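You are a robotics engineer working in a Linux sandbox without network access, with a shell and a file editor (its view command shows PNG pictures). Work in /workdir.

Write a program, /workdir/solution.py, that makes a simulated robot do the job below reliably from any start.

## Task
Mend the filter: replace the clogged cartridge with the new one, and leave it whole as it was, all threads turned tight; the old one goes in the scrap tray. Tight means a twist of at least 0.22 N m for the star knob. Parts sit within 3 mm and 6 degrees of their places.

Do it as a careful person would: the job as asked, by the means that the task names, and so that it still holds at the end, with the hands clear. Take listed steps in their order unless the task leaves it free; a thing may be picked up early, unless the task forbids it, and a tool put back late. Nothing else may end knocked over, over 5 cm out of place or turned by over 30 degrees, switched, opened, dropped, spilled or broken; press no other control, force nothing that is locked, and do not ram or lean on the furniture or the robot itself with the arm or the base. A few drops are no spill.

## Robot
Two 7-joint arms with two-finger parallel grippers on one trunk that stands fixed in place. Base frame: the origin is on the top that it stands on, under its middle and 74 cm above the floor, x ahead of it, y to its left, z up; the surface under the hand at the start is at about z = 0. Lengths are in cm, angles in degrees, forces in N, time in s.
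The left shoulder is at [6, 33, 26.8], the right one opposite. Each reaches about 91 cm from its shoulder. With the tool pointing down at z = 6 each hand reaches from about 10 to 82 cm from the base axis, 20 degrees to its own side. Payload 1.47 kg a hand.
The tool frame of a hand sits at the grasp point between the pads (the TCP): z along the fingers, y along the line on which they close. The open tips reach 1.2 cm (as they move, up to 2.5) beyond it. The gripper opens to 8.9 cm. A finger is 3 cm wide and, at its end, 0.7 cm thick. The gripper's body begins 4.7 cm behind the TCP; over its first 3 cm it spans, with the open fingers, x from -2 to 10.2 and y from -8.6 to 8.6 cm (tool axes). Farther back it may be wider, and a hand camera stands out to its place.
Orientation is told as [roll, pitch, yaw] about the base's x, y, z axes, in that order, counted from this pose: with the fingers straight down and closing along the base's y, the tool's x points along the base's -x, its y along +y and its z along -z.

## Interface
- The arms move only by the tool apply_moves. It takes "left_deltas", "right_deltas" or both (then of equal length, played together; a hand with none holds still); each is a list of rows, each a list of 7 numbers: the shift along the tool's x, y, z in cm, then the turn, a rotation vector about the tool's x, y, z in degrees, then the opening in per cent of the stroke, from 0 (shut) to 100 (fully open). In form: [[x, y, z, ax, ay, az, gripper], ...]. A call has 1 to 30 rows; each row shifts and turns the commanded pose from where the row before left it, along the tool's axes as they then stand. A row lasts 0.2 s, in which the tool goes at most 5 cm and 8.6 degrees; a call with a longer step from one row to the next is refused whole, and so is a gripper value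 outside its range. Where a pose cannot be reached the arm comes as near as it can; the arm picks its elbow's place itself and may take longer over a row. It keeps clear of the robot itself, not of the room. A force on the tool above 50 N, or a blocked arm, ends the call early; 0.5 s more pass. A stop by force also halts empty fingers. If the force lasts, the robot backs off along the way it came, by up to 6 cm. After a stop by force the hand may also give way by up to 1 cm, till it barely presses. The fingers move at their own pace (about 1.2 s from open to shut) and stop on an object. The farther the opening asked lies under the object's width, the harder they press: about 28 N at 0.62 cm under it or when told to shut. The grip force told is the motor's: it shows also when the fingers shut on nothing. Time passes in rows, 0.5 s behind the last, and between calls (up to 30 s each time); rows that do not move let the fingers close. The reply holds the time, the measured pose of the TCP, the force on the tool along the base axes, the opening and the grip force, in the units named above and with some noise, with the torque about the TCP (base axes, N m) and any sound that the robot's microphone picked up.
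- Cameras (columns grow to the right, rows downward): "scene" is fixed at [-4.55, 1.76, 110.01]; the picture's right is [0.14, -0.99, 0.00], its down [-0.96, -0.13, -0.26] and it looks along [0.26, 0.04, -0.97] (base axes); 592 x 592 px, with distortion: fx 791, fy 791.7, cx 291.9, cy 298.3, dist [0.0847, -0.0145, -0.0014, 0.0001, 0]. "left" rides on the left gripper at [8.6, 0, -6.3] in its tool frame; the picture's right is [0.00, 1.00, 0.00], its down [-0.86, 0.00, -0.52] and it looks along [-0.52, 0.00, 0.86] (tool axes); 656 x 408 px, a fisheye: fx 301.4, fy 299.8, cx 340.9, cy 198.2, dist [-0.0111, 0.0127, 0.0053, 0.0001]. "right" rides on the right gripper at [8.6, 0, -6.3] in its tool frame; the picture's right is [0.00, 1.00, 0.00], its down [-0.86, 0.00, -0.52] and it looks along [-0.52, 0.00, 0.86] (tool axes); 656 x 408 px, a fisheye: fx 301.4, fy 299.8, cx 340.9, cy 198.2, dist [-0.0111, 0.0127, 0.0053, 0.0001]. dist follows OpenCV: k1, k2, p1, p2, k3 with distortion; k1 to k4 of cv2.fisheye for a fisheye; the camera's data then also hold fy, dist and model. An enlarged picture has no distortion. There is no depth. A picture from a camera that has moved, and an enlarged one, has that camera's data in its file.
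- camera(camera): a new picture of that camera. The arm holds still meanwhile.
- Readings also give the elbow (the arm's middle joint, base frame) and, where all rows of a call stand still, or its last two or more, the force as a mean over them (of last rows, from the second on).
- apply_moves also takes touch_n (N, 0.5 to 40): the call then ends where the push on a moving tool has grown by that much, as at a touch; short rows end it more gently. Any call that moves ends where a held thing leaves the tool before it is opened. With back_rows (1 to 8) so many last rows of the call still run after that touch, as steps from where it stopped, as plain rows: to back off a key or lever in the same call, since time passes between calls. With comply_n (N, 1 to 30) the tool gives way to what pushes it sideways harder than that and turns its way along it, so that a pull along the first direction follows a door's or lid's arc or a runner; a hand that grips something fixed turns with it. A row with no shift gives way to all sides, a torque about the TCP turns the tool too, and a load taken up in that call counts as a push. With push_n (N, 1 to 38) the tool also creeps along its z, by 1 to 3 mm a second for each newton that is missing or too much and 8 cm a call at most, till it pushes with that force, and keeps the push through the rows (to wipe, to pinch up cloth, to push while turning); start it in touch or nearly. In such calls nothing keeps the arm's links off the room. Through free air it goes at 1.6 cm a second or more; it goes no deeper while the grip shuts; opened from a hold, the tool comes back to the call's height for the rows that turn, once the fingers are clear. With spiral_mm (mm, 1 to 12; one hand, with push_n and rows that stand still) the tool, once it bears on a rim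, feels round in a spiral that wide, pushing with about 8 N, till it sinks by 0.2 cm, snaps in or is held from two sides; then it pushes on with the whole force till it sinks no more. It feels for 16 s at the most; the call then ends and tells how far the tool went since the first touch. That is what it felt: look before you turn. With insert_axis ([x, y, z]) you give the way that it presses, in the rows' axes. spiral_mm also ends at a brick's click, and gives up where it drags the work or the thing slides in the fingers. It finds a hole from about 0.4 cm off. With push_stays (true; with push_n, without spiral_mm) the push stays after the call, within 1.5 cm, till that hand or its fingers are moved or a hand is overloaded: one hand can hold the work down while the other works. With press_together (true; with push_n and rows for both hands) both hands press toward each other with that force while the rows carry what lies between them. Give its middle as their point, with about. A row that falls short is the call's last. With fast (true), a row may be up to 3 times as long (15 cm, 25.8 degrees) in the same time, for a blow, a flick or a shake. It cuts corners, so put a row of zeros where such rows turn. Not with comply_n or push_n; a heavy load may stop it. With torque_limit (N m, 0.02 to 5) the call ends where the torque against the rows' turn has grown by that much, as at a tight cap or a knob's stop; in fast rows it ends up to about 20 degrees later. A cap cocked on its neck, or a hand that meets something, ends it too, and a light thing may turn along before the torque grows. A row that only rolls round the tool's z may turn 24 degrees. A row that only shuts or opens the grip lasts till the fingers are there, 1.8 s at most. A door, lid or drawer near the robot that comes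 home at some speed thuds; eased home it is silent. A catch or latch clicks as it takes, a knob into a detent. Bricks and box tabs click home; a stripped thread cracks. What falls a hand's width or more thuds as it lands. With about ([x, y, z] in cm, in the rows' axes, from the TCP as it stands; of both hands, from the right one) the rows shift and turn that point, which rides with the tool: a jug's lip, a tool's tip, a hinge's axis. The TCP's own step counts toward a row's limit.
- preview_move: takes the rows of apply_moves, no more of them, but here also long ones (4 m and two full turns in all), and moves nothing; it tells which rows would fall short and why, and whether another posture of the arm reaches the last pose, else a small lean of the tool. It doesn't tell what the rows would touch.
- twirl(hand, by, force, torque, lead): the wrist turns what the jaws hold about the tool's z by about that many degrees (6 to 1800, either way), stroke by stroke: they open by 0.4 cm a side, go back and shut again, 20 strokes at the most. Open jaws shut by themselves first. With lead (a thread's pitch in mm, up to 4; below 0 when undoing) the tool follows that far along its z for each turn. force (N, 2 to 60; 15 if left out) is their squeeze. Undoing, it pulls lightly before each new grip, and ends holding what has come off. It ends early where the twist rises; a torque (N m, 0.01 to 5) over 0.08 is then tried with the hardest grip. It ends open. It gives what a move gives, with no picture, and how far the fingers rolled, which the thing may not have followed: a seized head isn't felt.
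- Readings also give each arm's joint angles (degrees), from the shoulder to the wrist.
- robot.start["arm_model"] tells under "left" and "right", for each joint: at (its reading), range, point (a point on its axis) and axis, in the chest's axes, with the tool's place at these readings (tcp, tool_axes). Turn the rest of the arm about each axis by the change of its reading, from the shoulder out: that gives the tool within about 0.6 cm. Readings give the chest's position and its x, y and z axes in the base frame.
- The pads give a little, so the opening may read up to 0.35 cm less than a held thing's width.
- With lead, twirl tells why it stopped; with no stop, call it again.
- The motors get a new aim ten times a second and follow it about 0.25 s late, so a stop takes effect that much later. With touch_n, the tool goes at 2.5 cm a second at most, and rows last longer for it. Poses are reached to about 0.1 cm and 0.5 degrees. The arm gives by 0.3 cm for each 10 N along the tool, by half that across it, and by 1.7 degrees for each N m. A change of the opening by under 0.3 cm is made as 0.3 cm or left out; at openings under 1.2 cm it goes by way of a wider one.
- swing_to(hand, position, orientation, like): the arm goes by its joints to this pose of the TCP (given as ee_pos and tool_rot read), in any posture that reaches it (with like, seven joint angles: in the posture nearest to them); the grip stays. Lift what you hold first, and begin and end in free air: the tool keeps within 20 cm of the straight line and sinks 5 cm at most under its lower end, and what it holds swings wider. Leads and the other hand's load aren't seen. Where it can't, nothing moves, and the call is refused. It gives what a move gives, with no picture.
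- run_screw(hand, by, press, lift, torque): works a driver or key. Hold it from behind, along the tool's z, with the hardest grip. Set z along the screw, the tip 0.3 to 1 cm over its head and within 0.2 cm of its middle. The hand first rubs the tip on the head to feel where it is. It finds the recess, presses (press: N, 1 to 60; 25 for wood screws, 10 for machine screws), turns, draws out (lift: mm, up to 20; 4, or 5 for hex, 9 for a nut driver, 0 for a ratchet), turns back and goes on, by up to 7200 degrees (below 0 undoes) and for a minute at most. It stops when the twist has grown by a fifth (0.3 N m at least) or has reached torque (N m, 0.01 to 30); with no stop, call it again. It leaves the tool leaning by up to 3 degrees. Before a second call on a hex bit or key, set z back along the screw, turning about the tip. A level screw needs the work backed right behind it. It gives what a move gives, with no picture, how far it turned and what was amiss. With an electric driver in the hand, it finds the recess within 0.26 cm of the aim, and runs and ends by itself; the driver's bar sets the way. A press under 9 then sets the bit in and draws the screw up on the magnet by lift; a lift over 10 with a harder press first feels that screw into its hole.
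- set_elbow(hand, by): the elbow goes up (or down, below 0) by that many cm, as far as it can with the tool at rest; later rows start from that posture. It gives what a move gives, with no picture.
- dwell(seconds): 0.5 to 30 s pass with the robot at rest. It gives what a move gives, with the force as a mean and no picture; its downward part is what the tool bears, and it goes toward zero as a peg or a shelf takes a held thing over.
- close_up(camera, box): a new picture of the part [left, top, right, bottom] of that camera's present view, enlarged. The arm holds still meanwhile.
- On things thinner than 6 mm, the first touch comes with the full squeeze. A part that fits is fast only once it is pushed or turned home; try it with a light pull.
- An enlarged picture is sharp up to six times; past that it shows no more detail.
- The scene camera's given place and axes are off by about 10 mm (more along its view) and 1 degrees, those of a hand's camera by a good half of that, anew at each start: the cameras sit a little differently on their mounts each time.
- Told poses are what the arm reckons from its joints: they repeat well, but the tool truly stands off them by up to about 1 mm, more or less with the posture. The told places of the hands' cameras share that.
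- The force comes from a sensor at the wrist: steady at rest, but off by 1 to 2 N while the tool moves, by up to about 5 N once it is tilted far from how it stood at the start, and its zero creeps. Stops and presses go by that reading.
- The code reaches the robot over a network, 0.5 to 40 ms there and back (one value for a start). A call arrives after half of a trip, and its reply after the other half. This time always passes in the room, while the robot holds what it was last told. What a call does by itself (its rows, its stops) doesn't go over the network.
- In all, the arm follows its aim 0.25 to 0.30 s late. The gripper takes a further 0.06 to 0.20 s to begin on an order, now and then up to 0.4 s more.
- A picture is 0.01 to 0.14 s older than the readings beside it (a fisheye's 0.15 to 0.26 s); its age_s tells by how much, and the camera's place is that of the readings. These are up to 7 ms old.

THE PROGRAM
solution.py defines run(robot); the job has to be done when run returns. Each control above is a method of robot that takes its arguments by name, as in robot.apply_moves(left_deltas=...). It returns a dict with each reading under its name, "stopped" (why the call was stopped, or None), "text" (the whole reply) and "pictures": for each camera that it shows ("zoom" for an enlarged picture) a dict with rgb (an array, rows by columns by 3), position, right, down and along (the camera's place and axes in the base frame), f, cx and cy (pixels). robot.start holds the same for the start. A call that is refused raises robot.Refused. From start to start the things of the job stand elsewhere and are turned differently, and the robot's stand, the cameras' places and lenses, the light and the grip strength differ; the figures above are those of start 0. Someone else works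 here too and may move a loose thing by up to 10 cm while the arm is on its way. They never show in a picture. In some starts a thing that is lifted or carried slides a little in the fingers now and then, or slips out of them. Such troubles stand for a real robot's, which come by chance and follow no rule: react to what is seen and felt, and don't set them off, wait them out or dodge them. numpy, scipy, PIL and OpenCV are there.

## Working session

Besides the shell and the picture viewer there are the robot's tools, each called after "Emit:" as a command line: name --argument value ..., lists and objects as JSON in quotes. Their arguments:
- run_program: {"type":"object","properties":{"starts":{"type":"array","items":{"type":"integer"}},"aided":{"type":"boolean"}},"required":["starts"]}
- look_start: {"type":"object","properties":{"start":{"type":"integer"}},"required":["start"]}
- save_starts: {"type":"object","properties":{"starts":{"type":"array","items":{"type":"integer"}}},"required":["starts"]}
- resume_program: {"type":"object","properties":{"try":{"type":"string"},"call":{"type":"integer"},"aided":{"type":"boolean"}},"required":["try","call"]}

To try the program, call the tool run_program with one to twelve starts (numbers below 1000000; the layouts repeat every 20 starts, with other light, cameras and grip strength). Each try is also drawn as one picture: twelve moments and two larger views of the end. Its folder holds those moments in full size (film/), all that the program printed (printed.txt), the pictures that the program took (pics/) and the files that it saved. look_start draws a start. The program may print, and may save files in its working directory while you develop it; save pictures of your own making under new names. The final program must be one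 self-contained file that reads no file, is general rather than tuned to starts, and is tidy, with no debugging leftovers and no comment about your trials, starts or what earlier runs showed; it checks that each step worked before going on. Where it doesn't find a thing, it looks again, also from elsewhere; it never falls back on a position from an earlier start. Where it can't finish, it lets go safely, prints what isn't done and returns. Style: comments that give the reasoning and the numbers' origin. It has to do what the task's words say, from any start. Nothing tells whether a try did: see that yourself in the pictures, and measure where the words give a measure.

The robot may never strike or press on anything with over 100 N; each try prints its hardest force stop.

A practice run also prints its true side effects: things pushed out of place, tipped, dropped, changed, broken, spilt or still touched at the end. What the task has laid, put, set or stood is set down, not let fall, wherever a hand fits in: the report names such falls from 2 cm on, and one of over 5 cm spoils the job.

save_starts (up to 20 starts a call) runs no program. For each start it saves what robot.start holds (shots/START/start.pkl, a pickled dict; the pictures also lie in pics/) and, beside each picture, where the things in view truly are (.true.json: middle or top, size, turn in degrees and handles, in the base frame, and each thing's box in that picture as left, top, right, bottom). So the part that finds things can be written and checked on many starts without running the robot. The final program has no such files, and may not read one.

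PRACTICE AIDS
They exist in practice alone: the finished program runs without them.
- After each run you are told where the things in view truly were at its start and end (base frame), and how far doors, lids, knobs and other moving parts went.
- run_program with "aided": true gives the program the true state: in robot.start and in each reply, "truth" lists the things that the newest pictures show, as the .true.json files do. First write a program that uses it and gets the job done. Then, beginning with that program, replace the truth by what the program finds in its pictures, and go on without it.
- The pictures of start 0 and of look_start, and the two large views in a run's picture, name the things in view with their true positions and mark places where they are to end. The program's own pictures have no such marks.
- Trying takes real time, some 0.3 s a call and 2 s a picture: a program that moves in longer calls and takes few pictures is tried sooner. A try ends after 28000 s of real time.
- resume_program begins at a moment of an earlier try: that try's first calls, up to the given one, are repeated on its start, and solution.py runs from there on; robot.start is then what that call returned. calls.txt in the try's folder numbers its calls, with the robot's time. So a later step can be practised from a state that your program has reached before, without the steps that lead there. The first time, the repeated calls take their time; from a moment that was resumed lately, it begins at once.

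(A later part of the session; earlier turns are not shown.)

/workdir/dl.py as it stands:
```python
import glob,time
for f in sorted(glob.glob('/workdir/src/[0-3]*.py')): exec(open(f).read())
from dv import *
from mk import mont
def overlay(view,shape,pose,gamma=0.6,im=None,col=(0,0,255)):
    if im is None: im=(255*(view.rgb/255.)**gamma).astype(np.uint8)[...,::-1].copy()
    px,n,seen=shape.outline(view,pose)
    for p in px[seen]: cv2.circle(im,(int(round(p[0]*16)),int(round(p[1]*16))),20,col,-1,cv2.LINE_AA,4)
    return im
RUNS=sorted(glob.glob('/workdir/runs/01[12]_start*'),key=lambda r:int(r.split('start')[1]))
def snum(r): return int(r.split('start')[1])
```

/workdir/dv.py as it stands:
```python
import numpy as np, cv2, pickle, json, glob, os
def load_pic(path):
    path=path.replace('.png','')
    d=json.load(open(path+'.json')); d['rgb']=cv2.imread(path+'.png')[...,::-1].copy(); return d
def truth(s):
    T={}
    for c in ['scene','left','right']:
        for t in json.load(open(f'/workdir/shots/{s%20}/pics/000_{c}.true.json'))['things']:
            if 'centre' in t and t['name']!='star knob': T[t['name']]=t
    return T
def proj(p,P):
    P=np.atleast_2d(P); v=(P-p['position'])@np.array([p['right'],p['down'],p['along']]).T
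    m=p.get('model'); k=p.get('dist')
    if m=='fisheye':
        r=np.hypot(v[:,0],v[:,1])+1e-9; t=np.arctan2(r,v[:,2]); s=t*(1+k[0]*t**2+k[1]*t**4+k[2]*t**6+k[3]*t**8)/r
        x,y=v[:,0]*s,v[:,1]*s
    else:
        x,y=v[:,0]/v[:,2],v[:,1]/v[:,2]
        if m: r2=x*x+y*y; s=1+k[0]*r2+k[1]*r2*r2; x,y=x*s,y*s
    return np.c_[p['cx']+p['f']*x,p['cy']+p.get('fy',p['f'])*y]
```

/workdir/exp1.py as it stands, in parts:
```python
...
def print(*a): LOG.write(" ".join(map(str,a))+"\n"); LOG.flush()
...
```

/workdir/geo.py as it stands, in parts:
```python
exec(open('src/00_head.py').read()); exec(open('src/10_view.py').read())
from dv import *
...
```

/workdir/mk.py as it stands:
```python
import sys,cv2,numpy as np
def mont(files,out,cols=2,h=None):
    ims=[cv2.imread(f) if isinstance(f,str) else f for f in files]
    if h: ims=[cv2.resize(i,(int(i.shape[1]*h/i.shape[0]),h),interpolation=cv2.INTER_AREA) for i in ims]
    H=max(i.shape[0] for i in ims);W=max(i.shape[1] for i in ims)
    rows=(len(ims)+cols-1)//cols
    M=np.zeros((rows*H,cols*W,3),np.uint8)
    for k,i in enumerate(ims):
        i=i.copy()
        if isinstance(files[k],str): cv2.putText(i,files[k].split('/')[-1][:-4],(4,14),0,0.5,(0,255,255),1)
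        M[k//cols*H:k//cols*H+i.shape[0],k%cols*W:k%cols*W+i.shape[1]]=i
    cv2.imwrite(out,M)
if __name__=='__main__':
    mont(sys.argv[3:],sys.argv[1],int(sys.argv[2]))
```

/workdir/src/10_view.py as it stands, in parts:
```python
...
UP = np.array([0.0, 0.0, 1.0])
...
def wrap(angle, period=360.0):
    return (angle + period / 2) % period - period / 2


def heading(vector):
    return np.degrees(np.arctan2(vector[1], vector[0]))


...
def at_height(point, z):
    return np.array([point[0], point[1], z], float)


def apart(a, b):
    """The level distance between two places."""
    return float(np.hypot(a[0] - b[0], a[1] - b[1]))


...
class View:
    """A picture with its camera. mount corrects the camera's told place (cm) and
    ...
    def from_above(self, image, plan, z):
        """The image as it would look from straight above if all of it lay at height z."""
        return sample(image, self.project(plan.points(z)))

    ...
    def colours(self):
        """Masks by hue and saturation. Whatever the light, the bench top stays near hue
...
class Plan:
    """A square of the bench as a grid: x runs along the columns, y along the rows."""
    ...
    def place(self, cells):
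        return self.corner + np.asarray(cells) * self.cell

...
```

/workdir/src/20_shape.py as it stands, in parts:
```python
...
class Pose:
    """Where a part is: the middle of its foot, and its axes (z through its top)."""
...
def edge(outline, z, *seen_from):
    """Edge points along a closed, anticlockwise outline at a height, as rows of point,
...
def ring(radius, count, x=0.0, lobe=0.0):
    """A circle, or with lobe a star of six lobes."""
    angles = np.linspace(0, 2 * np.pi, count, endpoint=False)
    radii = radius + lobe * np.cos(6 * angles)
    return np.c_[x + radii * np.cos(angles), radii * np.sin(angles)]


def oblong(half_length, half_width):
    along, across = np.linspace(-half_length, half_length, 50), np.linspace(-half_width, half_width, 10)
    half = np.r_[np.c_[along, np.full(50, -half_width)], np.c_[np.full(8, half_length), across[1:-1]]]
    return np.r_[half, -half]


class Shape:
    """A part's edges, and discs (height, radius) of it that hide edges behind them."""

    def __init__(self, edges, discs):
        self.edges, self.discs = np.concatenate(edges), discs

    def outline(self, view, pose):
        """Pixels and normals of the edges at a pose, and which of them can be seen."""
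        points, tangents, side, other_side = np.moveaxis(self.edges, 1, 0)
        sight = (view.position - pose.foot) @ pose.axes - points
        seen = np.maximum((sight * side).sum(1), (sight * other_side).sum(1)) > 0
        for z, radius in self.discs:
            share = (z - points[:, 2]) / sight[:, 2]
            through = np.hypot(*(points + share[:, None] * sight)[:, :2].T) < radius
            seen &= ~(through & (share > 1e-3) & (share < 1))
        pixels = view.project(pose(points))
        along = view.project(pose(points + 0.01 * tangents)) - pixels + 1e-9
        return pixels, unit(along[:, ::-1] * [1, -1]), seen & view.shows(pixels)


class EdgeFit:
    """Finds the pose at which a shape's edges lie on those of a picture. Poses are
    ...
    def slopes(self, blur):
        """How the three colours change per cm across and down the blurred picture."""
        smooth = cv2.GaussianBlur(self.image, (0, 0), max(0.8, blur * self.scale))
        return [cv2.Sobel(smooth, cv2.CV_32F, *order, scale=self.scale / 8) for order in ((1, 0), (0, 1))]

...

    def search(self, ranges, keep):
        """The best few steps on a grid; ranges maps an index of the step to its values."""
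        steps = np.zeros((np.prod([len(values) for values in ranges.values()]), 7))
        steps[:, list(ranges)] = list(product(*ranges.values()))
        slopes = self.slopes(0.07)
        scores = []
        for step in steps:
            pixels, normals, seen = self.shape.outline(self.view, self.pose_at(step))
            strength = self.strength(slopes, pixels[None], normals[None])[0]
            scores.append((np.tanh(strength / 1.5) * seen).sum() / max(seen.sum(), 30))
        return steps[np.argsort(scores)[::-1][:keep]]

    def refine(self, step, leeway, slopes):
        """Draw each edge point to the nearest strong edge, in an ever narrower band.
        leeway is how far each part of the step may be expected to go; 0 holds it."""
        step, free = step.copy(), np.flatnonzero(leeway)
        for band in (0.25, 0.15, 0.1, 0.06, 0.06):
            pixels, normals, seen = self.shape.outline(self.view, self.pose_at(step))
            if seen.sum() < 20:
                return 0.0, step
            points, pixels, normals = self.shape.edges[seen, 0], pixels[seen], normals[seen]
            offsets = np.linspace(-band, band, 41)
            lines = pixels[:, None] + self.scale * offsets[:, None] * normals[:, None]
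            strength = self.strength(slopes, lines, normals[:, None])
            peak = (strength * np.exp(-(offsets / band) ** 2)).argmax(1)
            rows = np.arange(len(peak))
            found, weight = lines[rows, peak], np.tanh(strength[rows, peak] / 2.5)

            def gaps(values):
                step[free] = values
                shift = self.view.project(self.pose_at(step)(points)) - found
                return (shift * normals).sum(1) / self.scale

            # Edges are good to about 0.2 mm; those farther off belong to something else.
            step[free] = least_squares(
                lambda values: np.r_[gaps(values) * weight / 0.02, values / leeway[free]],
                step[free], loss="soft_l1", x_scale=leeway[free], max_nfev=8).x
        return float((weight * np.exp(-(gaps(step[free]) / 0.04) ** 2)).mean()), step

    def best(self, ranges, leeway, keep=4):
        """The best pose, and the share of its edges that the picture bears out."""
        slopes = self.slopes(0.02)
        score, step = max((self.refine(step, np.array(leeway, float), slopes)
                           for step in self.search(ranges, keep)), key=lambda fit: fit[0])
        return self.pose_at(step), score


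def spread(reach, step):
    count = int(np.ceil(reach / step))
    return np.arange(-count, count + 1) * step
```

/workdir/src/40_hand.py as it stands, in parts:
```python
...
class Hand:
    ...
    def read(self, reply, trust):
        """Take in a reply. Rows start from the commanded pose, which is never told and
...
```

```bash
cd /workdir; python - <<'E'
s=open('src/20_shape.py').read()
s=s.replace('''    """A part's edges, and discs (height, radius) of it that hide edges behind them."""

    def __init__(self, edges, discs):
        self.edges, self.discs = np.concatenate(edges), discs
''','''    """A part's edges, the discs (height, radius) of it that hide edges behind them, and
    the turn about its axis after which it looks the same again (0 for a round part)."""

    def __init__(self, edges, discs, period=0):
        self.edges, self.discs, self.period = np.concatenate(edges), discs, period
''')
a=s.index('    def search(self'); b=s.index('    def refine(')
s=s[:a]+'''    def search(self, start, ranges, slopes):
        """The steps of a grid round start, best first; ranges maps an index of the step to
        the values that it takes."""
        steps = np.tile(start, (np.prod([len(values) for values in ranges.values()]), 1))
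        steps[:, list(ranges)] += list(product(*ranges.values()))
        scores = []
        for step in steps:
            pixels, normals, seen = self.shape.outline(self.view, self.pose_at(step))
            strength = self.strength(slopes, pixels[None], normals[None])[0]
            scores.append((np.tanh(strength / 1.5) * seen).sum() / max(seen.sum(), 30))
        return steps[np.argsort(scores)[::-1]]

'''+s[b:]
a=s.index('    def best(self'); b=s.index('def spread')
s=s[:a]+'''    def best(self, ranges, leeway):
        """The best pose, and the share of its edges that the picture bears out."""
        coarse, fine = self.slopes(0.07), self.slopes(0.02)
        spins = {6: spread(self.shape.period / 2, 3)}
        fits = [self.refine(self.search(step, spins, coarse)[0], np.array(leeway, float), fine)
                for step in self.search(np.zeros(7), ranges, coarse)[:6]]
        score, step = max(fits, key=lambda fit: fit[0])
        return self.pose_at(step), score


'''+s[b:]
open('src/20_shape.py','w').write(s)
s=open('src/10_view.py').read()
s=s.replace('''            "pale":''','''            "tan": (hue > 22) & (hue < 55) & (saturation > 0.25) & (value > 0.5 * level),
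            "pale":''')
open('src/10_view.py','w').write(s)
E
cat > src/30_parts.py <<'E'
# --------------------------------------------------------------------------
# The parts, and how they are found in a picture
# --------------------------------------------------------------------------

@dataclass(frozen=True)
class Kind:
    """A kind of part. Heights count from its foot."""
    shape: Shape
    colour: str         # the mask in which its round top shows
    top: tuple          # that top's height and radius
    height: float
    reach: float        # how far it stands out from its axis
    hold: float         # the height of the TCP when it is gripped
    width: float        # the opening when it is gripped

    def box(self, pose, margin):
        """The corners of a box that holds the part with some room to spare."""
        across = self.top[1] + margin
        return pose(list(product((-self.reach - margin, self.reach + margin), (-across, across),
                                 (-margin, self.height + margin))))


def cover_edges():
    """Only the outline against the background, and the holes: blue on blue shows poorly."""
    disc, bar = ring(3.7, 60), oblong(7.4, 1.2)
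    return [edge(disc, 7.95, "inside")[np.abs(disc[:, 1]) > 1.5],
            edge(disc, 7.3, "outside")[np.abs(disc[:, 1]) > 1.5],
            edge(bar, 8.0, "inside")[np.abs(bar[:, 0]) > 3.8],
            edge(bar, 7.45, "outside")[np.abs(bar[:, 0]) > 3.8],
            *(edge(ring(0.55, 16, x), 8.1, "above") for x in (-STUD, STUD))]


STAR = ring(1.525, 48, lobe=0.175)
KNOB = Kind(Shape([edge(STAR, 3.0, "above"), edge(STAR, 1.8, "outside", "below"),
                   edge(ring(0.42, 48), 3.0, "above"), edge(ring(0.9, 36), 0, "outside", "below")],
                  discs=[(1.8, 1.45), (3.0, 1.35)], period=60),
            "dark", top=(3.0, 1.5), height=3.0, reach=1.7, hold=3.2, width=3.4)
COVER = Kind(Shape(cover_edges(), discs=[(8.0, 3.6), (10.5, 1.3)], period=180),
             "blue", top=(8.1, 3.7), height=10.5, reach=7.4, hold=10.9, width=2.5)
CAPS = Shape([edge(ring(2.5, 60), 6.3, "above", "outside"),
              *(edge(ring(2.5, 60), z, "outside") for z in (5.68, 0.7)),
              edge(ring(2.5, 60), 0, "outside", "below")], discs=[(5.9, 2.4)])
NEW = Kind(CAPS, "pale", top=(6.4, 2.5), height=6.4, reach=2.5, hold=5.5, width=4.9)
OLD = replace(NEW, colour="tan")


def disc(radius, cell):
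    """A round window for filters on a plan."""
    steps = spread(radius, cell)
    return (np.hypot(*np.meshgrid(steps, steps)) <= radius).astype(np.float32)


def sightings(view, kind, z):
    """Places where a part of this kind may be standing on height z, likeliest first: its
    colour fills a disc the size of its top, and little of a ring round that."""
    plan = Plan(WORK_AREA, 60, 0.4)
    height, radius = kind.top
    mask = view.from_above(view.colours[kind.colour], plan, z + height)
    sums = [cv2.filter2D(mask, -1, disc(share * radius, plan.cell)) for share in (0.85, 1.2, 1.6)]
    areas = [disc(share * radius, plan.cell).sum() for share in (0.85, 1.2, 1.6)]
    score = sums[0] / areas[0] - (sums[2] - sums[1]) / (areas[2] - areas[1])
    peaks = np.argwhere((score > 0.45) & (score == cv2.dilate(score, disc(radius, plan.cell).astype(np.uint8))))
    return [at_height(plan.place(peak[::-1]), z)
            for peak in sorted(peaks, key=lambda peak: -score[tuple(peak)])]


def fit_standing(view, kind, guess, reach, rise=0.1):
    """The pose of a part that stands within reach of a guess, and about rise of its height."""
    fit = EdgeFit(view, kind.shape, guess, pivot=UP * kind.top[0])
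    return fit.best({0: spread(reach, 0.15), 1: spread(reach, 0.15)}, [3, 3, rise, 0, 0, 0, 90])


def fit_held(view, kind, guess, tool):
    """The pose of a part between the pads, where it can only slide along the tool's x and z
    and swing about its y."""
    fit = EdgeFit(view, kind.shape, guess, pivot=UP * kind.top[0], frame=tool)
    return fit.best({0: spread(0.6, 0.2), 2: np.arange(-0.4, 2.5, 0.2), 4: spread(18, 6)},
                    [1, 0.2, 2, 0.3, 15, 0, 90])


E
cat > src/00_head.py <<'E'
from dataclasses import dataclass, replace
from functools import cached_property
from itertools import product

import cv2
import numpy as np
from scipy.optimize import least_squares
from scipy.spatial.transform import Rotation

STROKE = 8.88
NEAREST, FARTHEST = 18.5, 68.0
STUD = 6.2
WORK_AREA = (35, 0)

E
cat > t1.py <<'E'
from dl import *
cal=pickle.load(open('cal.pkl','rb'))
for r in RUNS:
    s=snum(r); T=truth(s); F=np.array(T['filter cover']['centre']); C=np.array(T['cartridge']['centre']); x=cal[r]
    P=sorted(glob.glob(r+'/pics/*.png'))[3:]
    o=[]
    for f in P[:5]:
        v=View(load_pic(f),x[:6] if 'scene' not in f else np.zeros(6))
        a=sightings(v,COVER,2.4); b=sightings(v,NEW,0)
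        rank=[i for i,q in enumerate(b) if apart(q,C)<3]
        o.append(f"{len(a)}:{apart(a[0],F) if a else -1:.1f} {rank[:1]}/{len(b)}:{apart(b[rank[0]],C) if rank else -1:.1f}")
    v=View(load_pic(P[5])); t=time.time()
    g=sightings(v,COVER,2.4)[0]; pose,sc=fit_standing(v,COVER,Pose(g),0.9,1.5)
    print(s,' | '.join(o),(pose.foot-at_height(F,2.4)).round(1),round(wrap(heading(pose.axes[:,0])-T['filter cover']['yaw'],180),1),round(sc,2),round(time.time()-t,1))
E
python t1.py
```

```text
0 2:0.4 [0]/27:0.9 | 1:0.4 [0]/27:0.4 | 4:0.4 [0]/17:0.4 | 1:0.6 [0]/15:0.0 | 2:0.4 []/17:-1.0 [ 0.1 -1.  -0.7] 0.1 0.62 0.3
1 3:2.2 []/15:-1.0 | 2:0.4 []/17:-1.0 | 3:0.6 [0]/29:0.7 | 9:0.4 [0]/31:0.7 | 1:0.6 [0]/19:0.3 [ 0.2  0.8 -0.2] -0.1 0.66 0.3
2 0:-1.0 []/10:-1.0 | 5:0.2 [0]/25:0.1 | 1:0.6 [0]/17:0.7 | 1:0.4 []/24:-1.0 | 4:0.7 [0]/35:0.5 [ 0.5  0.6 -0.7] -0.8 0.5 0.3
3 1:2.6 []/20:-1.0 | 3:0.3 [0]/29:0.3 | 4:0.3 [0]/24:0.4 | 4:0.3 [0]/21:0.3 | 2:0.6 [0]/38:0.3 [ 0.8 -0.5 -0.9] 0.3 0.56 0.3
4 2:3.3 []/19:-1.0 | 3:0.4 [0]/31:0.3 | 5:0.4 [0]/21:0.5 | 1:0.4 [0]/17:0.5 | 2:0.4 []/25:-1.0 [ 0.7  0.4 -0.1] -0.3 0.59 0.3
5 0:-1.0 []/8:-1.0 | 7:0.4 [0]/23:0.3 | 1:0.4 [0]/20:0.5 | 2:0.4 [0]/27:0.3 | 4:0.6 [0]/35:0.7 [-0.4 -0.1  0.3] 0.3 0.66 0.3
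6 1:2.0 [19]/24:1.4 | 3:0.0 [0]/20:0.2 | 1:0.4 [0]/16:0.2 | 2:0.6 []/32:-1.0 | 5:0.6 [0]/30:0.6 [-0.1 -0.4 -0.3] -0.1 0.65 0.3
7 2:0.4 [0]/35:1.0 | 4:0.4 [0]/34:0.2 | 3:0.4 [0]/20:0.4 | 1:0.4 [0]/18:0.4 | 2:0.8 []/26:-1.0 [0.1 1.2 0.7] -0.3 0.57 0.3
9 1:0.4 [0]/28:0.2 | 3:0.6 [0]/33:0.4 | 3:0.6 [0]/24:0.4 | 2:0.7 [0]/18:0.2 | 2:0.2 []/31:-1.0 [ 0.6 -0.4 -0.8] 0.0 0.54 0.3
10 2:61.6 [0]/20:1.4 | 2:0.4 [0]/26:0.2 | 3:0.4 [0]/17:0.2 | 2:0.4 [0]/18:0.4 | 2:0.4 [7]/27:1.0 [ 0.3 -0.4 -0.1] -0.2 0.45 0.3
11 2:60.0 [0]/10:0.9 | 2:0.4 [0]/18:0.7 | 1:0.4 [0]/19:0.6 | 2:0.6 []/29:-1.0 | 4:0.7 [0]/32:0.7 [-0.1  0.4  0.6] -0.3 0.41 0.3
13 0:-1.0 [0]/14:1.0 | 1:0.4 [0]/31:0.2 | 3:0.4 [0]/15:0.2 | 1:0.8 [0]/18:0.2 | 1:0.8 []/20:-1.0 [-0.2  1.   0.6] -0.4 0.6 0.3
14 2:41.8 []/9:-1.0 | 5:0.4 [0]/24:0.6 | 2:0.4 [0]/18:0.3 | 2:0.4 []/27:-1.0 | 4:0.4 [0]/39:0.3 [ 1.2 -0.2  0. ] 0.5 0.62 0.3
15 0:-1.0 [0]/5:1.6 | 3:0.6 [0]/23:0.4 | 1:0.7 [0]/23:0.2 | 1:0.4 [0]/29:0.4 | 5:0.4 [0]/30:0.4 [-0.2  0.   0.6] 0.1 0.62 0.3
17 2:1.5 [0]/24:1.2 | 2:0.6 [0]/37:0.4 | 6:0.6 [0]/36:0.4 | 6:0.6 [0]/21:0.4 | 2:0.6 []/26:-1.0 [ 0.7 -0.4 -0.9] -0.1 0.61 0.3
18 1:3.1 [3]/25:1.7 | 5:0.8 [0]/33:0.8 | 1:0.4 [0]/14:0.4 | 2:0.6 []/19:-1.0 | 8:0.4 [0]/35:0.3 [-0.2  0.   0.2] -0.2 0.67 0.3
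```

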